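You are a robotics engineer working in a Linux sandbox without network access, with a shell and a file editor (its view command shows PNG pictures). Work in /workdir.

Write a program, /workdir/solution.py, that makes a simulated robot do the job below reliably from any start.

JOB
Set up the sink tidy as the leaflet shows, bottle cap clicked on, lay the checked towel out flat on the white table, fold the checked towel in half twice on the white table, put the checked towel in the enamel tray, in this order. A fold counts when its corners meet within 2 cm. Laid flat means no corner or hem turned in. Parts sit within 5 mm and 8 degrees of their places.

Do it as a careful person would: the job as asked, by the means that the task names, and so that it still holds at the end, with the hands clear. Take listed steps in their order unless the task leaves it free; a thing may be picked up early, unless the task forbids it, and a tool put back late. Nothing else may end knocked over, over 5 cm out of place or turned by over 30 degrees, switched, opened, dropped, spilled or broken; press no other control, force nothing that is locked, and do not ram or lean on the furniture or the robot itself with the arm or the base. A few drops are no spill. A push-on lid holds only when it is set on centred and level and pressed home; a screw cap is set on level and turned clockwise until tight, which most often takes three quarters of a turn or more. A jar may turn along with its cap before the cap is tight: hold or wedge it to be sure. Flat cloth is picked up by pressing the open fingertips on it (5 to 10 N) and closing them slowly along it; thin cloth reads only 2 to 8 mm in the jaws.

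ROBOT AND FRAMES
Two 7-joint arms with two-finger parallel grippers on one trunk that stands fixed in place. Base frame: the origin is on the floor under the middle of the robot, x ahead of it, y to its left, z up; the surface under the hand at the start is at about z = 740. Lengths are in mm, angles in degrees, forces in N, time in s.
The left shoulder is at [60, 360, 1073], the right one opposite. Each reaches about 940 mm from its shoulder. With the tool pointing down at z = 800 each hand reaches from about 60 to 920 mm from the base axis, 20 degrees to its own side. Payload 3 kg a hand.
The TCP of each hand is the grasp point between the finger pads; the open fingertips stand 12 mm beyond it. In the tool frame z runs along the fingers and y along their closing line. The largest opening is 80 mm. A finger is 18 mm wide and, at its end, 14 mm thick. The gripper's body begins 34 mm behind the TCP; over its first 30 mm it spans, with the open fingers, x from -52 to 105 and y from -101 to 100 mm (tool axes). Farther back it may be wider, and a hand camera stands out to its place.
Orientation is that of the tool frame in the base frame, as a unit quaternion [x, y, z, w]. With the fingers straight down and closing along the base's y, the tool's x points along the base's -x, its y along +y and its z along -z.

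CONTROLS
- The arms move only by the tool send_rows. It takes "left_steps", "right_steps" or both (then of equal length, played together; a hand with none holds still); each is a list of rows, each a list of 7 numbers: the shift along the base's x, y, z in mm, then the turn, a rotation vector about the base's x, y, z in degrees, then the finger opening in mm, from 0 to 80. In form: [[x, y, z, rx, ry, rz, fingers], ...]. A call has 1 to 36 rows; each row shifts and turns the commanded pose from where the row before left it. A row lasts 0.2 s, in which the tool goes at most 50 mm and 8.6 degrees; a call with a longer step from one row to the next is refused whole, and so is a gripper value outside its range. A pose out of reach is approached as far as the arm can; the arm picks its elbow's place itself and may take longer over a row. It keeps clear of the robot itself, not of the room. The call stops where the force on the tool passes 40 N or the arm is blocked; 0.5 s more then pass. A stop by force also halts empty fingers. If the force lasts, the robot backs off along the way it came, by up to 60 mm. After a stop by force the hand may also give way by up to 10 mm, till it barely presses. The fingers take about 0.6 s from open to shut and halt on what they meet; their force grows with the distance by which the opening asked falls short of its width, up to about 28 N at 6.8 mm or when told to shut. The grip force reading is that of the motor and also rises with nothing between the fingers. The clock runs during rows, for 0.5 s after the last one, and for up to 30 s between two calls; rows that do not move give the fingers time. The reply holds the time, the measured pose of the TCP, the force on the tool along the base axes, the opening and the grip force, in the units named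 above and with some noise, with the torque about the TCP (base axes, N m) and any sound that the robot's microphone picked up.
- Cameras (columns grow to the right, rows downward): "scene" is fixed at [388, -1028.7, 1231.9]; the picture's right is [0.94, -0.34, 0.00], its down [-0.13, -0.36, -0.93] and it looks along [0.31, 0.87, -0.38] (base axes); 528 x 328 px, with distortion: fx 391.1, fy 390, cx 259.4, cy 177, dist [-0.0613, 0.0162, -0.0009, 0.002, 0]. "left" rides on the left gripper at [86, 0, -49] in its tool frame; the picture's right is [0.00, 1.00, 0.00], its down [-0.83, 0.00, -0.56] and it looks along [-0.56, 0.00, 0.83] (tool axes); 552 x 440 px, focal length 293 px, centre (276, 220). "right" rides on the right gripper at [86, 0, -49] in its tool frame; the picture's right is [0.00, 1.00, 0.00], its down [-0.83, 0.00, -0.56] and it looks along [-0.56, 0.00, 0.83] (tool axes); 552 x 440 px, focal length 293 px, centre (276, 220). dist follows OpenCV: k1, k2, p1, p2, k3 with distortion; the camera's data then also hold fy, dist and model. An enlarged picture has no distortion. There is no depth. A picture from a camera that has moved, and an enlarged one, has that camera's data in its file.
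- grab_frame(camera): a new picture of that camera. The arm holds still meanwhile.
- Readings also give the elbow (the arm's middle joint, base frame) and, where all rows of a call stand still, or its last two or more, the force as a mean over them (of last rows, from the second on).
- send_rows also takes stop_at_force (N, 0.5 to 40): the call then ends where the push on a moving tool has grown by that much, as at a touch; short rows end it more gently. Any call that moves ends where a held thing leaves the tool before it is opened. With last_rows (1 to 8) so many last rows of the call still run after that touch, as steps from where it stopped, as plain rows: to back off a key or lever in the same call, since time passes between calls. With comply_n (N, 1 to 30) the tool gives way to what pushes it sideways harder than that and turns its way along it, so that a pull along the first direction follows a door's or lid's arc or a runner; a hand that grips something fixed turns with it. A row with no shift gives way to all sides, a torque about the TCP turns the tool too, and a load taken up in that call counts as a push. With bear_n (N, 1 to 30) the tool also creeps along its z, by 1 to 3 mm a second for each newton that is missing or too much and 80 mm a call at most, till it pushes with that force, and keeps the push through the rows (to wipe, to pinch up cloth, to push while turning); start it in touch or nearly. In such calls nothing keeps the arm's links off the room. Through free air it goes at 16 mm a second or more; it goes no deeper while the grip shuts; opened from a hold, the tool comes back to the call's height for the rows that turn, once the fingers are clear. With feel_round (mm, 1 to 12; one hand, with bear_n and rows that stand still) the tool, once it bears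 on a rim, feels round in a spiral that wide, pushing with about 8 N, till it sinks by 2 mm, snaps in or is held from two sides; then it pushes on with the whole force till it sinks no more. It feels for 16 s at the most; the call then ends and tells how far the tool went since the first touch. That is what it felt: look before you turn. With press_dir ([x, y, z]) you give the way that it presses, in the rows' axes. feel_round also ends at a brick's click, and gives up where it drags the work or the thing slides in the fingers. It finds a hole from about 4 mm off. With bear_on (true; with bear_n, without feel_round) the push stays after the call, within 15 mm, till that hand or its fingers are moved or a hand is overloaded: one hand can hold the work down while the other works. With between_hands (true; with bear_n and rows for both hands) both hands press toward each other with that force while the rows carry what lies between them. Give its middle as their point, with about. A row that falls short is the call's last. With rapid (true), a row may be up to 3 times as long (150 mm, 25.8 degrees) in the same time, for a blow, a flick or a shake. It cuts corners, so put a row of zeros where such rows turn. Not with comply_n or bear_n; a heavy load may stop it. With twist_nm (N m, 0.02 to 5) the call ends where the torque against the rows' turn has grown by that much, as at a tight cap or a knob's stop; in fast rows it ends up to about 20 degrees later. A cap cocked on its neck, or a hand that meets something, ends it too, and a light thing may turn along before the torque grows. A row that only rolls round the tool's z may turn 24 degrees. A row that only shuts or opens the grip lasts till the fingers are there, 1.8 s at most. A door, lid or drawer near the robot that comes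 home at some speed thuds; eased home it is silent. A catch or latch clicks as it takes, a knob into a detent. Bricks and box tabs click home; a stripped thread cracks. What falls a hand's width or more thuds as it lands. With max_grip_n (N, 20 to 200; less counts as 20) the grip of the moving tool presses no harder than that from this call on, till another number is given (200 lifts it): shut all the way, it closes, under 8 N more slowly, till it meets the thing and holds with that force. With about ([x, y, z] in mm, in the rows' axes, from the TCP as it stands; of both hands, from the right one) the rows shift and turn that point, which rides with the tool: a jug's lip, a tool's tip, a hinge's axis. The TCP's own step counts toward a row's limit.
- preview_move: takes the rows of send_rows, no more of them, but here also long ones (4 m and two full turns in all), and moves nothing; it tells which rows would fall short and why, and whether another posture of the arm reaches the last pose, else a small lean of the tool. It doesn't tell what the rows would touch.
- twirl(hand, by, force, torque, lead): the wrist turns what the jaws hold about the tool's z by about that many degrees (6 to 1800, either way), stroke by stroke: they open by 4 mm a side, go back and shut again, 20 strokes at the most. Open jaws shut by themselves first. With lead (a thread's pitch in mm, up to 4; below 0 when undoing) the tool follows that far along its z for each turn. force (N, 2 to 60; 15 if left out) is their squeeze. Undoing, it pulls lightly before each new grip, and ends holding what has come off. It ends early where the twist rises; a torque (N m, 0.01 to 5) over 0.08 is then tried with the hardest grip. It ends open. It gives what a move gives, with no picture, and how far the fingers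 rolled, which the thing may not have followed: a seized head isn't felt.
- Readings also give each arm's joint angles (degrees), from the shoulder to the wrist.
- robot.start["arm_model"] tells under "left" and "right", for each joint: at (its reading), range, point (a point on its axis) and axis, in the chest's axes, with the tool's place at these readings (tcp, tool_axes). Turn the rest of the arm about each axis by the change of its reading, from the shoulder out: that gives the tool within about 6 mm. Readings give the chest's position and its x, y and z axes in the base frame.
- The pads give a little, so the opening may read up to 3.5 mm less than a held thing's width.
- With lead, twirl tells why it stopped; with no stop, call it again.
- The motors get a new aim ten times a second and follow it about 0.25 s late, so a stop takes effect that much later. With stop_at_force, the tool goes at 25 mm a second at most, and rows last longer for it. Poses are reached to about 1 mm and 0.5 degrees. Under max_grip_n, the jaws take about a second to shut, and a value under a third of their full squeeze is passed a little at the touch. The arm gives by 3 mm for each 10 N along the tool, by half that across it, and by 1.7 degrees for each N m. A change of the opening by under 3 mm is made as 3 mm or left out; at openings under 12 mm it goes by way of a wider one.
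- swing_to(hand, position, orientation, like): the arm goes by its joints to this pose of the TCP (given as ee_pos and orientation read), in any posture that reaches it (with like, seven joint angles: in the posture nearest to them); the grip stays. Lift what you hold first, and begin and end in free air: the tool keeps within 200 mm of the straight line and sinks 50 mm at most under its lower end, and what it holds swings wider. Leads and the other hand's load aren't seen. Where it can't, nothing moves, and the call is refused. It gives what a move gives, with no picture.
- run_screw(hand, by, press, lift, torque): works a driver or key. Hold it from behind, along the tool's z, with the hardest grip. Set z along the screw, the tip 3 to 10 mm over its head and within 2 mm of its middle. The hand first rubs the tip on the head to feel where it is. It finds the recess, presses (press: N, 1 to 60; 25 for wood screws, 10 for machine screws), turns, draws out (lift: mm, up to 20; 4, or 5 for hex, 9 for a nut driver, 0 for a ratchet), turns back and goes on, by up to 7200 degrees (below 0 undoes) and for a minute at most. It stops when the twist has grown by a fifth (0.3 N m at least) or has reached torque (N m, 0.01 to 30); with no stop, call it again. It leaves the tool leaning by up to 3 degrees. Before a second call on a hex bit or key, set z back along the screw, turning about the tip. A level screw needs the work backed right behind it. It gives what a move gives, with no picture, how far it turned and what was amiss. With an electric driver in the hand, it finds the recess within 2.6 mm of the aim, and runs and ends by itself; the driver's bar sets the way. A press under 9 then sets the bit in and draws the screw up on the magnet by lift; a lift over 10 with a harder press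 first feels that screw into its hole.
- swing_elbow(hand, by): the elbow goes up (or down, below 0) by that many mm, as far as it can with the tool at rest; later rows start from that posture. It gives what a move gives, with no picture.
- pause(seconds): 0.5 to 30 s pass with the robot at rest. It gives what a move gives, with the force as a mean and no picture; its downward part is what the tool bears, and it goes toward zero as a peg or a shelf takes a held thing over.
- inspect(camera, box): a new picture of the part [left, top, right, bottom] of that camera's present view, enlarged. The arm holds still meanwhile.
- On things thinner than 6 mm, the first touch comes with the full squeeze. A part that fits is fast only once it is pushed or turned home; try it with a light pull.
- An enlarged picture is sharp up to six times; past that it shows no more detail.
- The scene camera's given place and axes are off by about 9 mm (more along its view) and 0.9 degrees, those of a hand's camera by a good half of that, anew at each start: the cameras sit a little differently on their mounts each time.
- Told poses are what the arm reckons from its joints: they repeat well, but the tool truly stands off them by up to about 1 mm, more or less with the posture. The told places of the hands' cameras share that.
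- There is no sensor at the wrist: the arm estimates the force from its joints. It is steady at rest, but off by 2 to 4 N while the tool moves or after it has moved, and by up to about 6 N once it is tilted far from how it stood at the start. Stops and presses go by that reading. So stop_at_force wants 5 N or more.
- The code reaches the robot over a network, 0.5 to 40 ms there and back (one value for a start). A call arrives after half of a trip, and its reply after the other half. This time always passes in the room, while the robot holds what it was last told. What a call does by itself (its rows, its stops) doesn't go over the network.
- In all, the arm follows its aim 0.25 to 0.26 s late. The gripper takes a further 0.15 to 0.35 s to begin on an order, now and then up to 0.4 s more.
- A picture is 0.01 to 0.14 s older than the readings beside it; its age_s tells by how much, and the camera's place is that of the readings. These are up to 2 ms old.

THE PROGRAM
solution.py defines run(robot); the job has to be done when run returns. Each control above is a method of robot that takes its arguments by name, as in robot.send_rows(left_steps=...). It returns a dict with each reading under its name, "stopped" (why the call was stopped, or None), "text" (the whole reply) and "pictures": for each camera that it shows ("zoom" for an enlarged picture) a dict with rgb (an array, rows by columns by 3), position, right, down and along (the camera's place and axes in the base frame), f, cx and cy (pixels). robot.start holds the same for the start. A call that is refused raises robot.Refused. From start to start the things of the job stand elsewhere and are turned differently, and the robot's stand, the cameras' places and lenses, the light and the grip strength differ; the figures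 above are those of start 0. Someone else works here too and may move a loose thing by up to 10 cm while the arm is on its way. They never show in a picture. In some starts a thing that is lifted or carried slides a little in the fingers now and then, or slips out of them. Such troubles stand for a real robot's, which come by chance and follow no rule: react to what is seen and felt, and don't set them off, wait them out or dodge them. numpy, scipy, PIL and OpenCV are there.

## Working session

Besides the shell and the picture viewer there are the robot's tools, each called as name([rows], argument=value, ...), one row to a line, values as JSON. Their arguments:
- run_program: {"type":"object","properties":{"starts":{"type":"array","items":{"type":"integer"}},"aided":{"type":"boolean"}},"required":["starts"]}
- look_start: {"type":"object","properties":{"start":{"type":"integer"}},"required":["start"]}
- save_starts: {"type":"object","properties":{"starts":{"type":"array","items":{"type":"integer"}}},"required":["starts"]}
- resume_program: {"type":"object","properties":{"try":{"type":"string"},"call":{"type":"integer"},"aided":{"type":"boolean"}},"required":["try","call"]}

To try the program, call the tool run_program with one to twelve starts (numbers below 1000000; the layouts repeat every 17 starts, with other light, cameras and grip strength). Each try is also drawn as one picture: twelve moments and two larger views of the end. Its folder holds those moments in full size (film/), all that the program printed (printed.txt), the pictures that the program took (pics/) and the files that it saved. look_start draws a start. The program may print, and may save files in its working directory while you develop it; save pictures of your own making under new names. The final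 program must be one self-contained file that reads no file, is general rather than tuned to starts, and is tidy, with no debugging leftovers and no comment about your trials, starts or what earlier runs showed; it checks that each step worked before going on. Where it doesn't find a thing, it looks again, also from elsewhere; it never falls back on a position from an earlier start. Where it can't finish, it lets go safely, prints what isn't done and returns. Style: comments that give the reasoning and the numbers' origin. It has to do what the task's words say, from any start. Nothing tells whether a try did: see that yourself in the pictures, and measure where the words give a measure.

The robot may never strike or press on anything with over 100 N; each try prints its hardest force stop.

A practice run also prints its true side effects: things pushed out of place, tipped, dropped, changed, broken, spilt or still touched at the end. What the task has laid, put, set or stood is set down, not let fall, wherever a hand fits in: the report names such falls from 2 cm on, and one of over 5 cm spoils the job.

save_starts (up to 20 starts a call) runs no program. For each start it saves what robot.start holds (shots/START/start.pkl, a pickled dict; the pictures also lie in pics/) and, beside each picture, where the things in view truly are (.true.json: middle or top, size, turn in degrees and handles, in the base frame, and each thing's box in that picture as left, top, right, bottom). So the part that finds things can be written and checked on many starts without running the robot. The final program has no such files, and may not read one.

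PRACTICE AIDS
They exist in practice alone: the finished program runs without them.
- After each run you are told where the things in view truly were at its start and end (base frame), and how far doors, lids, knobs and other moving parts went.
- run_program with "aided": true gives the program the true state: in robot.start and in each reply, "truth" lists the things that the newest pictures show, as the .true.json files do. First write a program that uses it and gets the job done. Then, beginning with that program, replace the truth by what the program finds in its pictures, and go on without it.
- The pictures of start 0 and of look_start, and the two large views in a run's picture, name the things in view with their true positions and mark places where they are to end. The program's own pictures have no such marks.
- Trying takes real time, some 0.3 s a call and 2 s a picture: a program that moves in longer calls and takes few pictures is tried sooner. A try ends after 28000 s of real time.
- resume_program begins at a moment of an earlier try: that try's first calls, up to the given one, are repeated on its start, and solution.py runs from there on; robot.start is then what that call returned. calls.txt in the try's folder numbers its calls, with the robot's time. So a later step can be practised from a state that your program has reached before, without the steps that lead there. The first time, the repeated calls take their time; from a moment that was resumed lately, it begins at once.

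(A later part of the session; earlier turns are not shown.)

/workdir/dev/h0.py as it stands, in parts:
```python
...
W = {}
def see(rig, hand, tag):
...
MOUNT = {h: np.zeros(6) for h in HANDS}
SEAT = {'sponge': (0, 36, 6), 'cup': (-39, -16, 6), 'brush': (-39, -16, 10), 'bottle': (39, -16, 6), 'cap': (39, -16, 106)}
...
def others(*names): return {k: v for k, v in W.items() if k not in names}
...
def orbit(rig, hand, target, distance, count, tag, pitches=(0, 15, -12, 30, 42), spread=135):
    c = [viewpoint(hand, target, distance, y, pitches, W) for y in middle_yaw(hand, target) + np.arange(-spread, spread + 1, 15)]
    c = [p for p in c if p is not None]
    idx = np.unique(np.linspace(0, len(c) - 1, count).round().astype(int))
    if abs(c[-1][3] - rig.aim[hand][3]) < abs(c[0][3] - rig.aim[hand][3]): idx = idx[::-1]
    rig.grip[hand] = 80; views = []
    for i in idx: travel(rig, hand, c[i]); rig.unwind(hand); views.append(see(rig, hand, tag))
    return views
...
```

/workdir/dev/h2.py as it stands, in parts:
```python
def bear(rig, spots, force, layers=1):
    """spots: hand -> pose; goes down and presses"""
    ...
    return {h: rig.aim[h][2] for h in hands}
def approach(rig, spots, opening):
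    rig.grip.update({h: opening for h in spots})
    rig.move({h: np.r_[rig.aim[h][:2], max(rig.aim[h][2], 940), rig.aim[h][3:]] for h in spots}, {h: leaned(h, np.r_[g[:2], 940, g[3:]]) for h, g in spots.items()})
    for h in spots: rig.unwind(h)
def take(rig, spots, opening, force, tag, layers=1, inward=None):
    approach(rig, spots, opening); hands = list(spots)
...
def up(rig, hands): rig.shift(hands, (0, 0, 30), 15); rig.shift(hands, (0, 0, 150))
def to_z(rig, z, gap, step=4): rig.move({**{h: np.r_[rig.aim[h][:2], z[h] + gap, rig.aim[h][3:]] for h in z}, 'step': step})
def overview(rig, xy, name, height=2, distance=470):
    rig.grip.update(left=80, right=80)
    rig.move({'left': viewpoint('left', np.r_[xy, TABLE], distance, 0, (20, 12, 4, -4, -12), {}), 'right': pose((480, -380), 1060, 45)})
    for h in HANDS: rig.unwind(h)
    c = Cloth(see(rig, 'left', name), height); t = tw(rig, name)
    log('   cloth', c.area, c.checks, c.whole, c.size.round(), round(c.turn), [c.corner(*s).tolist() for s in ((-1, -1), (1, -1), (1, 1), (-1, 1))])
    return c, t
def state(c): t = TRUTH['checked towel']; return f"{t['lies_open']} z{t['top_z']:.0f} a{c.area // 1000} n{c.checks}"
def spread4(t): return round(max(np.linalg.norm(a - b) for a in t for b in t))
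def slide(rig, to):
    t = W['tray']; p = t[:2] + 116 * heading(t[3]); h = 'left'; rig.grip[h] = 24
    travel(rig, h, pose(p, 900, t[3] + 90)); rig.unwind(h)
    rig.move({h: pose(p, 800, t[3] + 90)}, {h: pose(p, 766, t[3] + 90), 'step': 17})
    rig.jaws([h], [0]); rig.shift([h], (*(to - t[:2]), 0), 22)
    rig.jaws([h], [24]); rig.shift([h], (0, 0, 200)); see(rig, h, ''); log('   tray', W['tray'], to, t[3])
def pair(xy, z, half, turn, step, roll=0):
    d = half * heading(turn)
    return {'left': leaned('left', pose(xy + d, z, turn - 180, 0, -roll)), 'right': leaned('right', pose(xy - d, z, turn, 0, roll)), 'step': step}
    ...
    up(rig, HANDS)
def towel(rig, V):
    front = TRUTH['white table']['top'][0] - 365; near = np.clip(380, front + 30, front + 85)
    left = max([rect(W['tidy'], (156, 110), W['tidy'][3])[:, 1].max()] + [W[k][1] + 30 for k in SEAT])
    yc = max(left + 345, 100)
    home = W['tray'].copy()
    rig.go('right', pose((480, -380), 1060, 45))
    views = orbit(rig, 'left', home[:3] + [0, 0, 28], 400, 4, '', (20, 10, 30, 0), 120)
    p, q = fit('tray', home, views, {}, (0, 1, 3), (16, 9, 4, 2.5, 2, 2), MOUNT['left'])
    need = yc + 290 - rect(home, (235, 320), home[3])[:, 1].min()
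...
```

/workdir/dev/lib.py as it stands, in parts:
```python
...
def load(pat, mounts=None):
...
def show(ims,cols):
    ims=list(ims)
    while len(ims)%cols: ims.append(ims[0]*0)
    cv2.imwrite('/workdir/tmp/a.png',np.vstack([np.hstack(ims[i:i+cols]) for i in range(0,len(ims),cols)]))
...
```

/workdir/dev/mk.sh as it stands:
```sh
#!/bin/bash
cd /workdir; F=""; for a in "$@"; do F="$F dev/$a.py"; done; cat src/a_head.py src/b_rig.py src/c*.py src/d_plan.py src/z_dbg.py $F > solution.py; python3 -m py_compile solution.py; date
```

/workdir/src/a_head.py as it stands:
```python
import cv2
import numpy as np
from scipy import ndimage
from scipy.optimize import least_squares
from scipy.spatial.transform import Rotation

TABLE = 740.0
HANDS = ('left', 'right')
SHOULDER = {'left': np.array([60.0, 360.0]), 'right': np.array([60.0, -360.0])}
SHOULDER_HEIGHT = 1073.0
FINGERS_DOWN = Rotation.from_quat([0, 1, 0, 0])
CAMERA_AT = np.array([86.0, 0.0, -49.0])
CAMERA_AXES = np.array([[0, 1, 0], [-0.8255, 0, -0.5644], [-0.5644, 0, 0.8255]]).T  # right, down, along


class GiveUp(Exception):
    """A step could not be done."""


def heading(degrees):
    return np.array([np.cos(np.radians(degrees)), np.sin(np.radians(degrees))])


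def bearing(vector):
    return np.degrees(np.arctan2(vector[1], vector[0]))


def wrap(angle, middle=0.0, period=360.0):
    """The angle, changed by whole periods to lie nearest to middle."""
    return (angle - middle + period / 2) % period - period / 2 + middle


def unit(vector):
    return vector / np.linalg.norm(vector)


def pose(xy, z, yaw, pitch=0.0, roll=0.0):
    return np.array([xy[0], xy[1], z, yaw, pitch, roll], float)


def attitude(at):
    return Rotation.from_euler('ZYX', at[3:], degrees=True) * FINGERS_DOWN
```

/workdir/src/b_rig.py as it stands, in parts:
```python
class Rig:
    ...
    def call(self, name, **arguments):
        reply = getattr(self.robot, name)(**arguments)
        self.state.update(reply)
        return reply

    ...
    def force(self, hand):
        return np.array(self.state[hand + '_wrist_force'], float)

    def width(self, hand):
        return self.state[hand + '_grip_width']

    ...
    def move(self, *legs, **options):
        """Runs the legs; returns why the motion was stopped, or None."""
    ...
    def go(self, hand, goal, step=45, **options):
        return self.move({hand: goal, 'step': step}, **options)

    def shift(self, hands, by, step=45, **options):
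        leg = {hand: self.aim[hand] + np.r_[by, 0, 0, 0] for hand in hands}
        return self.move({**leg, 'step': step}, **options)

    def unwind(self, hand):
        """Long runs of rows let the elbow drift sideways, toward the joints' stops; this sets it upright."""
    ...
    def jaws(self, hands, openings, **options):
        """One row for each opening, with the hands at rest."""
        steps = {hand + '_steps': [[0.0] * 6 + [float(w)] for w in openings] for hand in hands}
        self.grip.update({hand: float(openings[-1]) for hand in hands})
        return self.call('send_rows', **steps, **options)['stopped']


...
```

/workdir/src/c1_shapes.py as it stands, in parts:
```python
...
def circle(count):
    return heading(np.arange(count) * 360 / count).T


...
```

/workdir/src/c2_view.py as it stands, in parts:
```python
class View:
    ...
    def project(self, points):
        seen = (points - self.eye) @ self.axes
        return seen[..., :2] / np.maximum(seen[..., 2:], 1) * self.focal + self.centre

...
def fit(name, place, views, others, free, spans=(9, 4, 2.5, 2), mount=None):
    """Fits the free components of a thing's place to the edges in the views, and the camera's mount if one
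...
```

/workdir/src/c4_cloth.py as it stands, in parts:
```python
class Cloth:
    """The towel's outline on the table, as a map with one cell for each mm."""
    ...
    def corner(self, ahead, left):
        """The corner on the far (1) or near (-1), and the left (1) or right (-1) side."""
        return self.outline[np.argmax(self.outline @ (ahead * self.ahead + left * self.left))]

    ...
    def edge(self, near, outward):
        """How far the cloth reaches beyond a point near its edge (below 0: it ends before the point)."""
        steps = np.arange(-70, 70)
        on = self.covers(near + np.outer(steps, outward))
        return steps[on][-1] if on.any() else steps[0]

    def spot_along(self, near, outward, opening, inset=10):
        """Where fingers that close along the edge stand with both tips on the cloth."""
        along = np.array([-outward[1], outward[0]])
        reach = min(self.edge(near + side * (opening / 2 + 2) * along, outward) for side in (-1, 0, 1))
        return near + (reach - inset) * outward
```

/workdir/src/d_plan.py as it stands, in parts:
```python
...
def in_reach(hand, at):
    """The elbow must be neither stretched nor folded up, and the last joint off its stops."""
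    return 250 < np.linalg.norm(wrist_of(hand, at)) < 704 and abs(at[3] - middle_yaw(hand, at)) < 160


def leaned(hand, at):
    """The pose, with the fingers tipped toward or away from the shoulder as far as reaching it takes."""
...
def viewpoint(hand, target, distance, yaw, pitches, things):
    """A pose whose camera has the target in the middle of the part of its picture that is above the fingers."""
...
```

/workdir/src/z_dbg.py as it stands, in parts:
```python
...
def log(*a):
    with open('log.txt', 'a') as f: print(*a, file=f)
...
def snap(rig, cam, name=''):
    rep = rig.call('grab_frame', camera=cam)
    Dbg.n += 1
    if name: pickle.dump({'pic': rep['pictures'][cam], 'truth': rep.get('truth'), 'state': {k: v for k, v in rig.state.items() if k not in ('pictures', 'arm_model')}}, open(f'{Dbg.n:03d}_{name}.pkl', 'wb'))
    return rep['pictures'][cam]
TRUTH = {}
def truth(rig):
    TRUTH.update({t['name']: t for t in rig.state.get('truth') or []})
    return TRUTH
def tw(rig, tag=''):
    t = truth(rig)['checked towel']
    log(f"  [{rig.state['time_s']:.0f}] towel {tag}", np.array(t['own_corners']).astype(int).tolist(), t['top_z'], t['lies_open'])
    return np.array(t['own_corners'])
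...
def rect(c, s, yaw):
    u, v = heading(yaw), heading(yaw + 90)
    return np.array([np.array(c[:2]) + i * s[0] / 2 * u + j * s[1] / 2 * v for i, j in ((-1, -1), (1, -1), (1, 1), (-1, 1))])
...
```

```bash
cd /workdir; python3 - <<'E'
s=open('dev/h2.py').read()
a=s.index("def overview"); b=s.index("def state")
s=s[:a]+'''def overview(rig, xy, name, height=2, distance=470):
    rig.grip.update(left=80, right=80)
    rig.go('left', pose((440, 620), 1020, -45))
    rig.go('right', viewpoint('right', np.r_[xy, TABLE], distance, 0, (20, 12, 4, -4, -12, -20), {}))
    for h in HANDS: rig.unwind(h)
    c = Cloth(see(rig, 'right', name), height); t = tw(rig, name)
    log('   cloth', c.area, c.checks, c.whole, c.size.round(), round(c.turn), [c.corner(*s).tolist() for s in ((-1, -1), (1, -1), (1, 1), (-1, 1))])
    return c, t
'''+s[b:]
s=s.replace('''def approach(rig, spots, opening):
    rig.grip.update({h: opening for h in spots})
''','''def approach(rig, spots, opening):
    rig.grip.update({h: opening for h in spots})
    if 'right' in spots: rig.go('right', leaned('right', np.r_[spots['right'][:2], 980, spots['right'][3:]]))
    else: rig.go('right', pose((480, -380), 1060, 45))
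''')
a=s.index("def pair"); b=s.index("TIDYX")
s=s[:a]+'''def pair(xy, z, half, turn, step, roll=0, pitch=0):
    d = half * heading(turn)
    return {'left': leaned('left', pose(xy + d, z, turn - 180, pitch, -roll)), 'right': leaned('right', pose(xy - d, z, turn, pitch, roll)), 'step': step}
SIDES = (('left', 1), ('right', -1))
def spread(rig, c, end, hem, yc, V):
    """held hem ends at x = hem"""
    G = {h: leaned(h, pose(c.spot_along(c.corner(end, side) - end * 26 * c.ahead, side * c.left, 40), 750, c.turn - side * 90)) for h, side in SIDES}
    z = take(rig, G, 40, 7, 'corner', 1, c.middle)
    half = max(170, np.linalg.norm(G['left'][:2] - G['right'][:2]) / 2 - 10)
    two = lambda x, z, step: pair(np.array([x, yc]), z, half, 90, step)
    rig.shift(HANDS, (-20 * end, 0, 50), 20)
    first, stop = hem - end * 380, hem - end * 30
    rig.move(two(600, 1120, 30)); half = 205; rig.move(two(600, 1120, 12))
    pull = lambda: (rig.force('right')[1] - rig.force('left')[1]) / 2
    hist = []
    for half in range(215, 256, 5):
        rig.move(two(600, 1120, 5)); hist.append(round(float(pull()), 1))
        if hist[-1] - min(hist) > 2.5: break
    log('   stretch', half, hist); half -= 4
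    rig.move(two(first, 1120, 25), two(first + 30 * end, 1050, 20), two(stop - 100 * end, 825, 22), two(stop + V['rev'] * end, 795, 15), two(stop, 762, 8), two(stop, 757, 6))
    to_z(rig, z, V['gap']); rig.jaws(HANDS, [44], max_grip_n=20)
    up(rig, HANDS)
def smooth(rig, c, end, way, wide=5):
    G = {h: leaned(h, pose(c.corner(end, side) - 13 * end * c.ahead - 14 * side * c.left, 750, -180 if h == 'left' and end < 0 and 0 else 0 if end > 0 else -side * 90)) for h, side in SIDES}
    approach(rig, G, 0); bear(rig, G, 4)
    rig.move({**{h: rig.aim[h] + np.r_[way * end * c.ahead + side * wide * c.left, 0, 0, 0, 0] for h, side in SIDES}, 'step': 8})
    up(rig, HANDS)
def release(rig, z, kind, v):
    if kind == 'push': to_z(rig, z, 12); rig.jaws(HANDS, [24]); rig.shift(HANDS, (*(18 * v), 4), 8)
    if kind == 'wipe': to_z(rig, z, 12); rig.jaws(HANDS, [40]); rig.shift(HANDS, (*(65 * v), 4), 8)
    if kind == 'open': to_z(rig, z, 10); rig.jaws(HANDS, [80])
    up(rig, HANDS)
def rel(t, b): return ((t - t.mean(0))[:, :2] @ np.c_[heading(b), heading(b + 90)]).round().astype(int).tolist()
def towel(rig, V):
    front = TRUTH['white table']['top'][0] - 365; near = np.clip(380, front + 35, front + 60)
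    left = max([rect(W['tidy'], (156, 110), W['tidy'][3])[:, 1].max()] + [W[k][1] + 30 for k in SEAT])
    yc = max(left + 345, 100)
    home = W['tray'].copy()
    rig.go('left', pose((480, 420), 1080, 0))
    views = orbit(rig, 'right', W['tidy'][:3] + [0, 0, 32], 240, 4, ''); fit('tidy', W['tidy'], views, others('tidy'), (0, 1, 3), (16, 9, 4, 2.5, 2, 2), MOUNT['right'])
    rig.go('right', pose((480, -380), 1060, 45))
    need = yc + 290 - rect(home, (235, 320), home[3])[:, 1].min()
    if need > 0: slide(rig, home[:2] + [0, need])
    c, t = overview(rig, np.array(TRUTH['checked towel']['corners']).mean(0)[:2], 'pleated')
    mid = np.array([near + 172, yc])
    spread(rig, c, -1, front + 5, yc, V)
    c, t = overview(rig, mid - [25, 0], 'pass'); print('pass', state(c), end='; ')
    smooth(rig, c, 1, 55)
    c, t = overview(rig, mid + [10, 0], 'drag'); print('drag', state(c), end='; ')
    smooth(rig, c, -1, 20)
    c, t = overview(rig, mid, 'smooth'); print('smooth', state(c))
    q = [c.corner(*s) for s in ((-1, -1), (1, -1), (1, 1), (-1, 1))]
    v = unit(unit(q[2] - q[0]) + unit(q[3] - q[1])); m = np.mean(q, 0) - 5 * v; u = np.array([v[1], -v[0]]); a = bearing(u)
    f, n = c.spot_along(m + 170 * u, u, 50), c.spot_along(m - 170 * u, -u, 50)
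    half = np.linalg.norm(f - n) / 2; m = (f + n) / 2
    z = take(rig, {'left': pose(f, 870, a - 180), 'right': pose(n, 870, a)}, 50, 9, 'middle1', 1, m)
    x = near + 172; y0 = yc - 150; row = lambda y, z, step: pair(np.array([x, y]), z, half, 0, step)
    rig.move(pair(m, 830, half, a, 15), pair(m, 1030, half, a, 20), row(y0 - 25, 1030, 15)); snap(rig, 'scene'); t = tw(rig, 'hang1'); print('hang', t[3] - t[0], t[2] - t[1], end=' ')
    rig.move(row(y0 - 20, 1005, 12), row(y0 + 20, 985, 12), row(y0 + 205, 790, 15), row(y0 + 245, 768, 8))
    release(rig, z, V['rel1'], heading(90))
    c, t = overview(rig, np.array([x, y0 + 128]), 'fold1', 3, 450); print('FOLD1', V['rel1'], (t[3] - t[0])[:2], (t[2] - t[1])[:2], state(c))
    l, r = (c.corner(1, 1) + c.corner(-1, 1)) / 2, (c.corner(1, -1) + c.corner(-1, -1)) / 2
    v = unit(l - r); a = bearing(v); u = heading(a - 90); l, r = l + V['off'] * u, r + V['off'] * u
    l = c.spot_along(l, v, 80, 20); r = c.spot_along(r, -v, 80, 14)
    half = np.linalg.norm(l - r) / 2; m = (l + r) / 2; P = -12
    z = take(rig, {'left': pose(l, 870, a - 180, P), 'right': pose(r, 870, a, P)}, 80, V['f2'], 'middle2', 2, m)
    b = home[3] + 90; v = heading(b + 90); last = home[:2] - (home[1] - min(max(left + 290, 150), home[1] - 170)) / v[1] * v; last[0] = np.clip(last[0], max(front + 175, 470), 640)
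    row = lambda s, z, step: pair(last + s * v, z, half, b, step, 0, P)
    rig.move(pair(m, 830, half, a, 15, 0, P)); see(rig, 'right', 'lifted'); see(rig, 'left', 'lifted')
    rig.move(pair(m, 950, half, a, 20, 0, P), row(-200, 950, 18)); snap(rig, 'scene', 'hang2'); t = tw(rig, 'hang2'); print('hang', t[:, 2] - t[:, 2].min(), end=' ')
    rig.move(row(-195, 900, 12), row(-150, 875, 12), row(-75, 795, 13), row(-30, 775, 8)); snap(rig, 'scene', 'laid2'); t = tw(rig, 'laid2'); print('laid', spread4(t), end=' ')
    release(rig, z, V['rel2'], v)
    c, t = overview(rig, last - 86 * v, 'fold2', 6, 340); print('FOLD2', V['rel2'], spread4(t), rel(t, b), state(c))
    if spread4(t) > 60: return
    rig.go('right', pose((480, -380), 1060, 45))
    if need > 0: slide(rig, home[:2])
    h = 'left'; u = heading(c.turn); w = heading(c.turn + 90); p = c.middle + 86 * w; p = p + c.edge(p, w) * w
    pin = V['pin']; G = {h: pose(p - pin * w + 30 * w, 870, c.turn, 0, 4)}
    approach(rig, G, 60); z = bear(rig, G, 8, 4); see(rig, h, 'pinned')
    steps = [[*(-3 * w), 0, 0, 0, 0, 60.0 - 6 * k] for k in range(1, 11)]
    rig.call('send_rows', left_steps=[[float(x) for x in r] for r in steps] + [[0.0] * 7] * 3); rig.aim[h][:2] -= 30 * w; rig.grip[h] = 0
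    rig.shift([h], (0, 0, 45), 10); see(rig, h, 'regrip'); print('regrip', pin, rig.width(h), spread4(tw(rig, 'regrip')), end=' ')
    t = W['tray']; b = t[3] + 90; v = heading(b + 90)
    rig.move({h: pose(t[:2] - 117 * v, 815, b), 'step': 12}, {h: pose(t[:2] + 40 * v, 810, b), 'step': 12}, {h: pose(t[:2] + 66 * v, 772, b), 'step': 8})
    snap(rig, 'scene', 'hang3'); rig.jaws([h], [50]); up(rig, [h])
    rig.go(h, viewpoint(h, t[:3], 340, 0, (20, 12, 4), {})); c = Cloth(see(rig, h, 'loaded'), 8); t = tw(rig, 'loaded'); print('LOADED', spread4(t), rel(t, b), state(c))
'''+s[b:]
a=s.index("        V = {"); b=s.index("        towel(rig, V)")
s=s[:a]+"        V = {'rev': (15, 0, 25)[k % 3], 'gap': (0, 2)[k % 2], 'rel1': ('push', 'open')[k % 2], 'rel2': ('wipe', 'open', 'push')[k % 3], 'off': 0, 'f2': 18, 'pin': (30, 40)[k % 2]}\n"+s[b:]
open('dev/h2.py','w').write(s)
E
dev/mk.sh h0 h2; python3 -c "import solution"; cat > dev/res.sh <<'E'
#!/bin/sh
grep -E "STOP|SHORT|refused" runs/$1_start*/log.txt | sed 's/runs.\(...\)_start//; s/.log.txt//' | cut -c1-${2:-170}
E
chmod +x dev/res.sh
```

```text
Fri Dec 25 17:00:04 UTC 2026
```

run_program(starts=[1,4,7,12,13,15], aided=true)

```text
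start 1: the program ran to its end; ended at 285 s after 169 calls; force stops 11, the hardest at 46 N; side effects: none; picture: runs/021_start1/film.png
truly, at the start (base frame, mm): sink tidy middle [646.0, -353.0, 756.0], turned 104.0 degrees; dish sponge middle [804.0, -208.0, 769.0], turned 76.0 degrees; brush cup middle [484.0, -126.0, 773.0], turned 142.0 degrees; pot brush middle [471.0, -431.0, 790.0], turned -110.0 degrees; soap bottle middle [797.0, -317.0, 797.0], turned 29.0 degrees; bottle cap middle [691.0, -201.0, 753.0], turned 121.0 degrees; checked towel middle [659.0, 128.0, 753.0], its own corners [[506.0, 11.0, 741.0], [832.0, 25.0, 741.0], [812.0, 240.0, 743.0], [484.0, 232.0, 741.0]], 39% lying open; white table top [775.0, 70.0, 740.0], turned 90.0 degrees; towel tray top [650.0, 488.0, 744.0], turned -78.0 degrees; enamel tray middle [650.0, 488.0, 754.0], turned -78.0 degrees
truly, at the end (base frame, mm): sink tidy middle [646.0, -353.0, 756.0], turned 104.0 degrees; dish sponge middle [804.0, -208.0, 769.0], turned 76.0 degrees; brush cup middle [484.0, -126.0, 773.0], turned 142.0 degrees; pot brush middle [471.0, -431.0, 790.0], turned -110.0 degrees; soap bottle middle [797.0, -317.0, 797.0], turned 29.0 degrees; bottle cap middle [691.0, -201.0, 753.0], turned 121.0 degrees; checked towel middle [689.0, 248.0, 751.0], its own corners [[611.0, 33.0, 742.0], [670.0, 134.0, 741.0], [700.0, 474.0, 741.0], [663.0, 446.0, 744.0]], 25% lying open; white table top [775.0, 70.0, 740.0], turned 90.0 degrees; towel tray top [651.0, 687.0, 744.0], turned -78.0 degrees
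miss corner; pass 0.24 z784 a37 n37; drag 0.24 z782 a36 n38; smooth 0.25 z782 a39 n36
miss middle1; miss middle1; miss middle1; GAVE UP miss middle1

start 4: the program ran to its end; ended at 274 s after 162 calls; force stops 10, the hardest at 48 N; side effects: none; picture: runs/021_start4/film.png
truly, at the start (base frame, mm): sink tidy middle [568.0, -382.0, 756.0], turned -89.0 degrees; dish sponge middle [447.0, -419.0, 769.0], turned 113.0 degrees; brush cup middle [608.0, -208.0, 773.0], turned 59.0 degrees; pot brush middle [591.0, -505.0, 790.0], turned 111.0 degrees; soap bottle middle [777.0, -445.0, 797.0], turned -57.0 degrees; bottle cap middle [786.0, -341.0, 753.0], turned 35.0 degrees; checked towel middle [617.0, 6.0, 753.0], its own corners [[466.0, -114.0, 741.0], [791.0, -97.0, 741.0], [768.0, 119.0, 743.0], [440.0, 108.0, 741.0]], 40% lying open; white table top [775.0, 20.0, 740.0], turned 90.0 degrees; towel tray top [621.0, 330.0, 744.0], turned -92.0 degrees; enamel tray middle [621.0, 330.0, 754.0], turned -92.0 degrees
truly, at the end (base frame, mm): sink tidy middle [568.0, -382.0, 756.0], turned -89.0 degrees; dish sponge middle [447.0, -419.0, 769.0], turned 113.0 degrees; brush cup middle [608.0, -208.0, 773.0], turned 59.0 degrees; pot brush middle [591.0, -505.0, 790.0], turned 111.0 degrees; soap bottle middle [777.0, -445.0, 797.0], turned -57.0 degrees; bottle cap middle [786.0, -341.0, 753.0], turned 35.0 degrees; checked towel middle [656.0, 144.0, 753.0], its own corners [[704.0, -68.0, 760.0], [650.0, -3.0, 741.0], [666.0, 363.0, 741.0], [656.0, 375.0, 741.0]], 26% lying open; white table top [775.0, 20.0, 740.0], turned 90.0 degrees; towel tray top [621.0, 580.0, 744.0], turned -92.0 degrees; enamel tray middle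 [621.0, 580.0, 754.0], turned -92.0 degrees
pass 0.23 z786 a36 n45; drag 0.25 z786 a39 n48; smooth 0.26 z788 a39 n48
miss middle1; miss middle1; miss middle1; GAVE UP miss middle1

start 7: the program ran to its end; ended at 303 s after 162 calls; force stops 0; side effects: none; picture: runs/021_start7/film.png
truly, at the start (base frame, mm): sink tidy middle [502.0, -379.0, 756.0], turned -31.0 degrees; dish sponge middle [674.0, -426.0, 769.0], turned 11.0 degrees; brush cup middle [532.0, -203.0, 773.0], turned -119.0 degrees; pot brush middle [433.0, -514.0, 790.0], turned 130.0 degrees; soap bottle middle [699.0, -209.0, 797.0], turned -104.0 degrees; bottle cap middle [743.0, -335.0, 753.0], turned -171.0 degrees; checked towel middle [579.0, 33.0, 753.0], its own corners [[400.0, -35.0, 741.0], [715.0, -116.0, 741.0], [758.0, 95.0, 746.0], [443.0, 183.0, 741.0]], 39% lying open; white table top [725.0, 20.0, 740.0], turned 90.0 degrees; towel tray top [568.0, 336.0, 744.0], turned -77.0 degrees; enamel tray middle [568.0, 336.0, 754.0], turned -77.0 degrees
truly, at the end (base frame, mm): sink tidy middle [502.0, -379.0, 756.0], turned -31.0 degrees; dish sponge middle [674.0, -426.0, 769.0], turned 11.0 degrees; brush cup middle [532.0, -203.0, 773.0], turned -119.0 degrees; pot brush middle [433.0, -514.0, 790.0], turned 130.0 degrees; soap bottle middle [699.0, -209.0, 797.0], turned -104.0 degrees; bottle cap middle [743.0, -335.0, 753.0], turned -171.0 degrees; checked towel middle [650.0, 101.0, 756.0], its own corners [[599.0, 99.0, 742.0], [533.0, 11.0, 741.0], [633.0, 45.0, 741.0], [738.0, 28.0, 741.0]], 25% lying open; white table top [725.0, 20.0, 740.0], turned 90.0 degrees; enamel tray middle [569.0, 613.0, 754.0], turned -77.0 degrees
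pass 0.34 z788 a54 n57; drag 0.34 z788 a53 n56; smooth 0.35 z787 a55 n58
hang [-60. -67.  82.] [ 4. 18. 21.] FOLD1 push [-44.  56.] [ 1. 46.] 0.31 z791 a52 n45
hang [130.   0.  72.   8.] laid 200 FOLD2 push 206 [[-14, 58], [-98, -13], [7, -2], [105, -43]] 0.25 z798 a42 n37

start 12: the program ran to its end; ended at 277 s after 169 calls; force stops 10, the hardest at 47 N; side effects: none; picture: runs/021_start12/film.png
truly, at the start (base frame, mm): sink tidy middle [569.0, -488.0, 756.0], turned 111.0 degrees; dish sponge middle [574.0, -193.0, 769.0], turned 39.0 degrees; brush cup middle [502.0, -340.0, 773.0], turned 87.0 degrees; pot brush middle [410.0, -201.0, 790.0], turned -48.0 degrees; soap bottle middle [622.0, -300.0, 797.0], turned -16.0 degrees; bottle cap middle [409.0, -362.0, 753.0], turned 29.0 degrees; checked towel middle [635.0, 89.0, 753.0], its own corners [[447.0, 47.0, 741.0], [748.0, -78.0, 741.0], [820.0, 126.0, 743.0], [520.0, 257.0, 741.0]], 40% lying open; white table top [725.0, 20.0, 740.0], turned 90.0 degrees; towel tray top [602.0, 428.0, 744.0], turned -72.0 degrees; enamel tray middle [602.0, 428.0, 754.0], turned -72.0 degrees
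truly, at the end (base frame, mm): sink tidy middle [569.0, -488.0, 756.0], turned 111.0 degrees; dish sponge middle [574.0, -193.0, 769.0], turned 39.0 degrees; brush cup middle [502.0, -340.0, 773.0], turned 87.0 degrees; pot brush middle [410.0, -201.0, 790.0], turned -48.0 degrees; soap bottle middle [622.0, -300.0, 797.0], turned -16.0 degrees; bottle cap middle [409.0, -362.0, 753.0], turned 29.0 degrees; checked towel middle [694.0, 183.0, 749.0], its own corners [[632.0, -69.0, 741.0], [669.0, -18.0, 741.0], [686.0, 417.0, 741.0], [654.0, 377.0, 742.0]], 29% lying open; white table top [725.0, 20.0, 740.0], turned 90.0 degrees; towel tray top [601.0, 633.0, 744.0], turned -72.0 degrees
miss corner; pass 0.26 z786 a44 n32; drag 0.27 z776 a45 n41; smooth 0.29 z776 a48 n48
miss middle1; miss middle1; miss middle1; GAVE UP miss middle1

start 13: the program ran to its end; ended at 235 s after 153 calls; force stops 2, the hardest at 42 N; side effects: none; picture: runs/021_start13/film.png
truly, at the start (base frame, mm): sink tidy middle [422.0, -391.0, 756.0], turned -86.0 degrees; dish sponge middle [534.0, -273.0, 769.0], turned -12.0 degrees; brush cup middle [565.0, -406.0, 773.0], turned 86.0 degrees; pot brush middle [330.0, -244.0, 790.0], turned -163.0 degrees; soap bottle middle [418.0, -130.0, 797.0], turned 108.0 degrees; bottle cap middle [294.0, -412.0, 753.0], turned -124.0 degrees; checked towel middle [533.0, 79.0, 753.0], its own corners [[353.0, 10.0, 741.0], [668.0, -71.0, 741.0], [711.0, 141.0, 742.0], [395.0, 227.0, 741.0]], 39% lying open; white table top [625.0, 70.0, 740.0], turned 90.0 degrees; towel tray top [564.0, 404.0, 744.0], turned -69.0 degrees; enamel tray middle [564.0, 404.0, 754.0], turned -69.0 degrees; sink tidy leaflet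 middle [820.0, -266.0, 873.0], turned -98.0 degrees
truly, at the end (base frame, mm): sink tidy middle [422.0, -391.0, 756.0], turned -86.0 degrees; pot brush middle [330.0, -244.0, 790.0], turned -163.0 degrees; bottle cap middle [294.0, -412.0, 753.0], turned -124.0 degrees; checked towel middle [566.0, 324.0, 749.0], its own corners [[502.0, 180.0, 741.0], [639.0, 43.0, 741.0], [716.0, 525.0, 743.0], [487.0, 452.0, 777.0]], 51% lying open; white table top [625.0, 70.0, 740.0], turned 90.0 degrees; towel tray top [566.0, 702.0, 744.0], turned -69.0 degrees; enamel tray middle [566.0, 702.0, 754.0], turned -69.0 degrees
pass 0.41 z783 a70 n58; drag 0.48 z783 a81 n65; smooth 0.51 z780 a87 n71
miss middle1; miss middle1; miss middle1; GAVE UP miss middle1

start 15: the program ran to its end; ended at 257 s after 160 calls; force stops 10, the hardest at 47 N; side effects: none; picture: runs/021_start15/film.png
truly, at the start (base frame, mm): sink tidy middle [461.0, -420.0, 756.0], turned -55.0 degrees; dish sponge middle [648.0, -459.0, 769.0], turned 70.0 degrees; brush cup middle [460.0, -197.0, 773.0], turned -39.0 degrees; pot brush middle [680.0, -266.0, 790.0], turned 75.0 degrees; soap bottle middle [771.0, -427.0, 797.0], turned -33.0 degrees; bottle cap middle [616.0, -207.0, 753.0], turned 78.0 degrees; checked towel middle [589.0, 123.0, 753.0], its own corners [[475.0, -31.0, 741.0], [784.0, 72.0, 741.0], [708.0, 272.0, 743.0], [391.0, 177.0, 741.0]], 39% lying open; white table top [725.0, 70.0, 740.0], turned 90.0 degrees; towel tray top [685.0, 453.0, 744.0], turned -88.0 degrees; enamel tray middle [685.0, 453.0, 754.0], turned -88.0 degrees
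truly, at the end (base frame, mm): sink tidy middle [461.0, -420.0, 756.0], turned -55.0 degrees; dish sponge middle [648.0, -459.0, 769.0], turned 70.0 degrees; brush cup middle [460.0, -197.0, 773.0], turned -39.0 degrees; pot brush middle [680.0, -266.0, 790.0], turned 75.0 degrees; soap bottle middle [771.0, -427.0, 797.0], turned -33.0 degrees; bottle cap middle [616.0, -207.0, 753.0], turned 78.0 degrees; checked towel middle [699.0, 164.0, 753.0], its own corners [[643.0, -27.0, 741.0], [640.0, -1.0, 741.0], [702.0, 377.0, 741.0], [660.0, 388.0, 741.0]], 25% lying open; towel tray top [685.0, 592.0, 744.0], turned -88.0 degrees; enamel tray middle [685.0, 592.0, 754.0], turned -88.0 degrees
pass 0.22 z796 a38 n34; drag 0.24 z793 a43 n37; smooth 0.25 z792 a45 n36
miss middle1; miss middle1; miss middle1; GAVE UP miss middle1
```

```bash
cd /workdir; for s in 4 7 13; do head -9 runs/021_start$s/log.txt | grep -v -E "tray|cloth" | cut -c1-230; done; dev/res.sh 021 200 | grep -E "^(4|13):" | sed -n '2,4p;14,17p'
```

```text
  [48] towel pleated [[466, -114, 741], [791, -97, 741], [768, 119, 743], [440, 108, 741]] 780.0 0.4
   bear [[5.9, 7.2], [6.6, 7.1]] [np.float64(752.1), np.float64(753.6)] [[-0.1, -0.15, 0.14], [0.08, -0.31, 0.0]]
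   held corner [2.1, 2.4]
   STOP stopped in row 2 (left hand): the force on the tool passed its limit at 43 N (the readings [[598.0, 353.0, 1122.0, -91.0, -1.0, 0.0], [593.0, -15.0, 1124.0, 91.0, -2.0, -0.0]]
   STOP stopped in row 6 (right hand): the force on the tool passed its limit at 46 N (the reading [[597.0, 354.0, 1122.0, -92.0, -2.0, 0.0], [591.0, -16.0, 1124.0, 91.0, -3.0, -0.0]]
   STOP stopped in row 6 (left hand): the force on the tool passed its limit at 45 N (the readings [[597.0, 354.0, 1122.0, -92.0, -2.0, 0.0], [589.0, -16.0, 1125.0, 92.0, -4.0, -0.0]]
  [46] towel pleated [[400, -35, 741], [715, -116, 741], [758, 95, 746], [443, 183, 741]] 780.0 0.39
   bear [[5.3, 5.7], [7.8, 7.9]] [np.float64(752.5), np.float64(753.6)] [[-0.03, -0.05, -0.02], [0.0, -0.16, -0.06]]
   held corner [2.2, 2.7]
   STOP stopped in row 4 (right hand): the held thing left the tool; the commanded pose is now the [[600.0, 378.0, 1120.0, -90.0, 0.0, 0.0], [600.0, -34.0, 1120.0, 90.0, -0.0, 0.0]]
   stretch 255 [-0.7, -0.2, 0.2, 0.4, 0.8, 1.1, 1.0, 1.4, 1.1]
  [112] towel pass [[649, 234, 761], [567, 173, 741], [672, 415, 756], [377, 452, 741]] 788.0 0.34
  [49] towel pleated [[353, 10, 741], [668, -71, 741], [711, 141, 742], [395, 227, 741]] 780.0 0.39
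   bear [[8.4, 6.3], [7.9, 8.7]] [np.float64(752.4), np.float64(752.4)] [[0.04, 0.22, 0.16], [-0.08, -0.08, -0.09]]
   held corner [1.6, 3.4]
   STOP stopped in row 5 (right hand): the force on the tool passed its limit at 42 N (the reading [[599.0, 444.0, 1121.0, -91.0, -1.0, -0.0], [595.0, 47.0, 1123.0, 91.0, -2.0, 0.0]]
   STOP stopped in row 6 (left hand): the force on the tool passed its limit at 40 N (the readings [[599.0, 448.0, 1121.0, -91.0, -1.0, 0.0], [594.0, 41.0, 1121.0, 91.0, -2.0, 0.0]]
   stretch 225 [12.4, 11.4, 27.4]
13:   STOP stopped in row 6 (left hand): the force on the tool passed its limit at 40 N (the readings [[599.0, 448.0, 1121.0, -91.0, -1.0, 0.0], [594.0, 41.0, 1121.0, 91.0, -2.0, 0.0]]
13:   STOP stopped in row 12 (right hand): the held thing left the tool; the commanded pose is now th [[539.0, 478.0, 970.0, -89.0, 1.0, 0.0], [543.0, 12.0, 971.0, 90.0, 1.0, -0.0]]
13:   unwind refused left it found no way there; nothing moved
4:   STOP stopped in row 6 (right hand): the force on the tool passed its limit at 46 N (the reading [[597.0, 354.0, 1122.0, -92.0, -2.0, 0.0], [591.0, -16.0, 1124.0, 91.0, -3.0, -0.0]]
4:   STOP stopped in row 6 (left hand): the force on the tool passed its limit at 45 N (the readings [[597.0, 354.0, 1122.0, -92.0, -2.0, 0.0], [589.0, -16.0, 1125.0, 92.0, -4.0, -0.0]]
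4:   STOP stopped in row 5 (left hand): the force on the tool passed its limit at 43 N (the readings [[595.0, 354.0, 1123.0, -92.0, -2.0, 0.0], [588.0, -15.0, 1124.0, 92.0, -4.0, -0.0]]
4:   STOP stopped in row 5 (left hand): the force on the tool passed its limit at 47 N (the readings [[594.0, 354.0, 1124.0, -93.0, -2.0, 1.0], [587.0, -16.0, 1125.0, 92.0, -4.0, -1.0]]
```

```bash
cd /workdir; cat > tmp/t.py <<'E'
exec(open('/workdir/dev/lib.py').read())
ims=[]
for s in (4,7):
    v=load(f'/workdir/runs/021_start{s}/*_pleated.pkl')[0]
    c=np.array(v.truth['checked towel']['own_corners']); p=v.project(c); m=p.mean(0)-[110,130]
    im=cv2.warpAffine(v.rgb[:,:,::-1].astype(np.uint8),np.array([[3,0,-3*m[0]],[0,3,-3*m[1]]]),(620,760),flags=cv2.INTER_CUBIC)
    for q in p: cv2.circle(im,tuple((3*(q-m)).astype(int)),5,(255,0,0),1)
    ims.append(im)
f=sorted(glob.glob('/workdir/runs/019_start4/*_corner.pkl'))[:2]
ims.append(cv2.resize(np.vstack([pickle.load(open(g,'rb'))['pic']['rgb'][:,:,::-1] for g in f]),(620,760)))
show(ims,3)
E
python3 tmp/t.py
```

```text
(no output)
```

View /workdir/tmp/a.png

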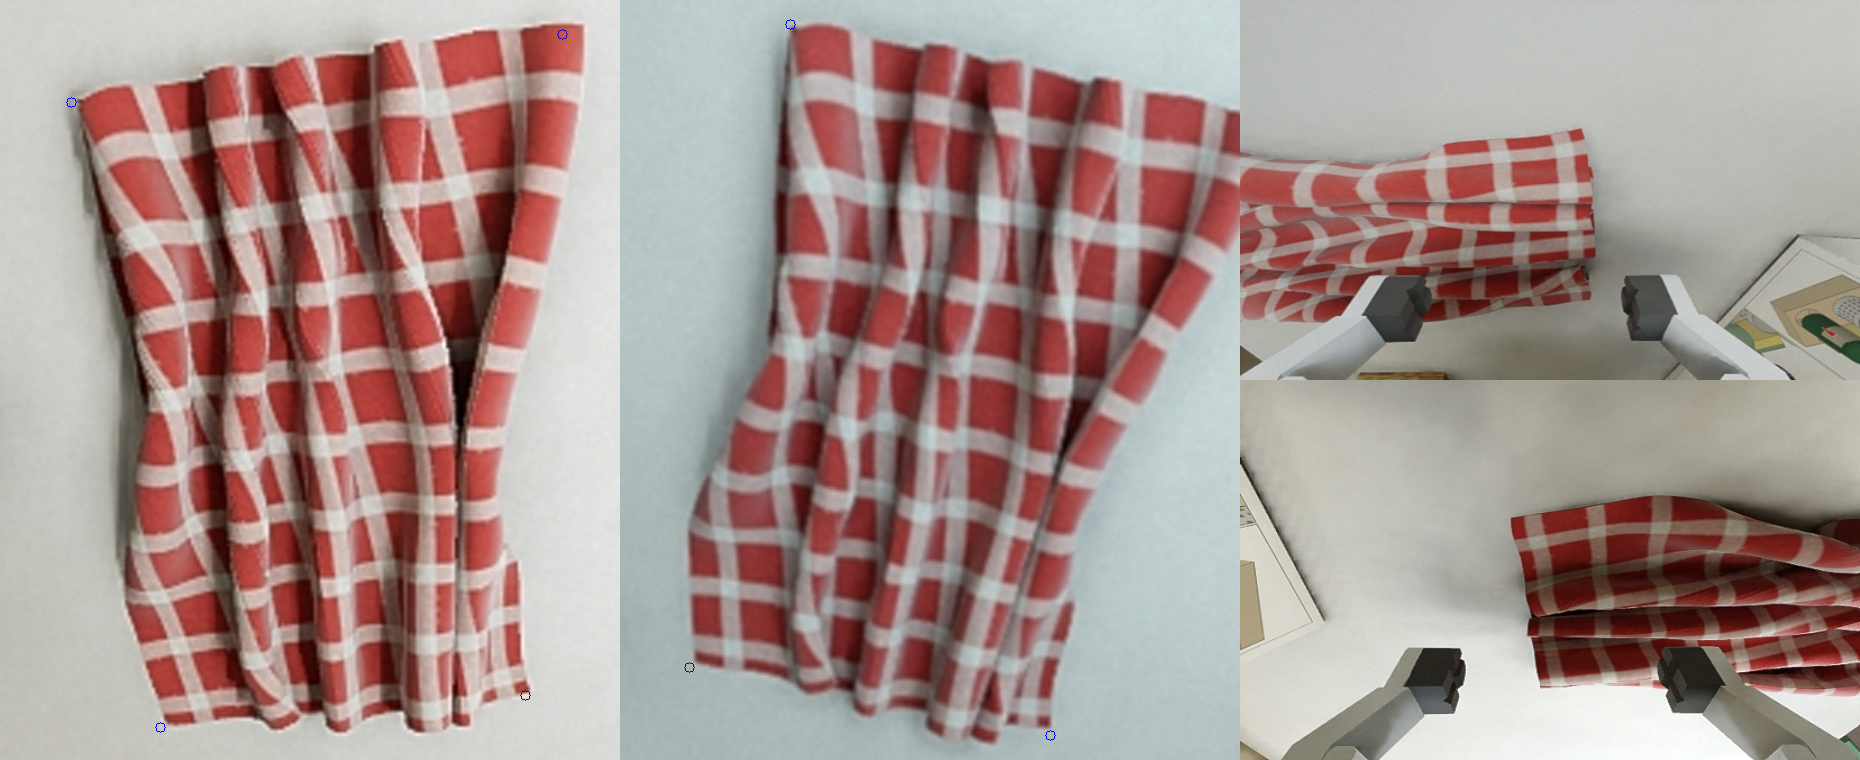

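```bash
cd /workdir; python3 - <<'E'
s=open('dev/h2.py').read()
a=s.index("def spread(rig"); b=s.index("def release")
s=s[:a]+'''def far_spots(c, flap): return {h: pose(c.spot_along(c.corner(1, side) - flap * c.ahead, side * c.left, 40), 750, c.turn - side * 90) for h, side in SIDES}
def draw_near(rig, c):
    G = far_spots(c, 26)
    need = next(d for d in range(0, 300, 5) if all(in_reach(h, G[h] - [d - 12, 0, 0, 0, 0, 0]) for h in G))
    if need <= 12: return False
    p = (c.corner(-1, 1) + c.corner(-1, -1)) / 2 + 60 * c.ahead; h = 'right'
    approach(rig, {h: pose(p, 760, c.turn)}, 70)
    rig.move({h: pose(p, 810, c.turn)}, {h: pose(p, 760, c.turn), 'step': 15}); rig.jaws([h], [0], max_grip_n=20)
    rig.move({h: pose(p - [need + 5, 0], 766, c.turn), 'step': 15}); print('near', need, rig.width(h), end=' '); rig.jaws([h], [60], max_grip_n=200); up(rig, [h])
    return True
def spread(rig, c, hem, yc, V):
    """the far hem ends at x = hem"""
    flap = V['flap']; G = far_spots(c, flap)
    z = take(rig, G, 40, 7, 'corner', 1, c.middle)
    half = max(170, np.linalg.norm(G['left'][:2] - G['right'][:2]) / 2 - 10)
    two = lambda x, z, step: pair(np.array([x, yc]), z, half, 90, step)
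    rig.shift(HANDS, (-20, 0, 50), 20)
    first, stop = hem - 385, hem - flap
    rig.move(two(560, 1120, 30)); half = 205; rig.move(two(560, 1120, 12), stop_at_force=10)
    pull = lambda: (rig.force('right')[1] - rig.force('left')[1]) / 2
    hist = []
    for half in range(220, 256, 5):
        rig.move(two(560, 1120, 5)); hist.append(round(float(pull()), 1))
        if hist[-1] - min(hist) > 3: break
    log('   stretch', half, hist); half -= 4; rev = V['rev']
    rig.move(two(first, 1110, 25), two(first + 30, 1050, 20), two(stop - 100, 825, 22), two(stop, 762 + rev, 12), two(stop - rev, 759, 6))
    to_z(rig, z, V['gap']); rig.jaws(HANDS, [44], max_grip_n=20)
    if V['pull']: rig.shift(HANDS, (V['pull'], 0, 0), 8)
    up(rig, HANDS)
def smooth(rig, c, end, way, wide=5, inset=13):
    G = {h: leaned(h, pose(c.corner(end, side) - inset * end * c.ahead - 14 * side * c.left, 750, 0 if end > 0 else -side * 90)) for h, side in SIDES}
    approach(rig, G, 0); bear(rig, G, 4)
    rig.move({**{h: rig.aim[h] + np.r_[way * end * c.ahead + side * wide * c.left, 0, 0, 0, 0] for h, side in SIDES}, 'step': 8})
    up(rig, HANDS)
'''+s[b:]
a=s.index("    mid = np.array([near + 172, yc])"); b=s.index("    q = [c.corner")
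s=s[:a]+'''    if draw_near(rig, c): c, t = overview(rig, c.middle - [60, 0], 'pleated')
    mid = np.array([near + 172, yc])
    spread(rig, c, near + 345, yc, V)
    c, t = overview(rig, mid, 'pass'); print('pass', V['name'], state(c), end='; ')
    for end, way in V['drags']:
        smooth(rig, c, end, way, 5, 13 if end > 0 else max(13, front + way + 20 - c.corner(-1, 1)[0], front + way + 20 - c.corner(-1, -1)[0], 375 + way - c.corner(-1, 1)[0]))
        c, t = overview(rig, c.middle + [end * way, 0], 'drag'); print('drag', end, state(c), end='; ')
    print()
    if c.area < 160000: return
'''+s[b:]
a=s.index("        V = {"); b=s.index("        towel(rig, V)")
s=s[:a]+"""        V = {'rel1': ('push', 'open')[k % 2], 'rel2': ('wipe', 'open', 'push')[k % 3], 'off': 0, 'f2': 18, 'pin': (30, 40)[k // 2 % 2]}
        V.update([dict(name='A', flap=26, rev=0, gap=2, pull=0, drags=[(-1, 60), (1, 60)]), dict(name='B', flap=26, rev=20, gap=2, pull=0, drags=[(1, 30)]),
                  dict(name='C', flap=26, rev=20, gap=2, pull=0, drags=[(-1, 45), (1, 45)]), dict(name='D', flap=32, rev=30, gap=0.5, pull=40, drags=[(1, 20)])][k % 4])
"""+s[b:]
open('dev/h2.py','w').write(s)
E
dev/mk.sh h0 h2; python3 -c "import solution"
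```

```text
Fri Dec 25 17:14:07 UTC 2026
```

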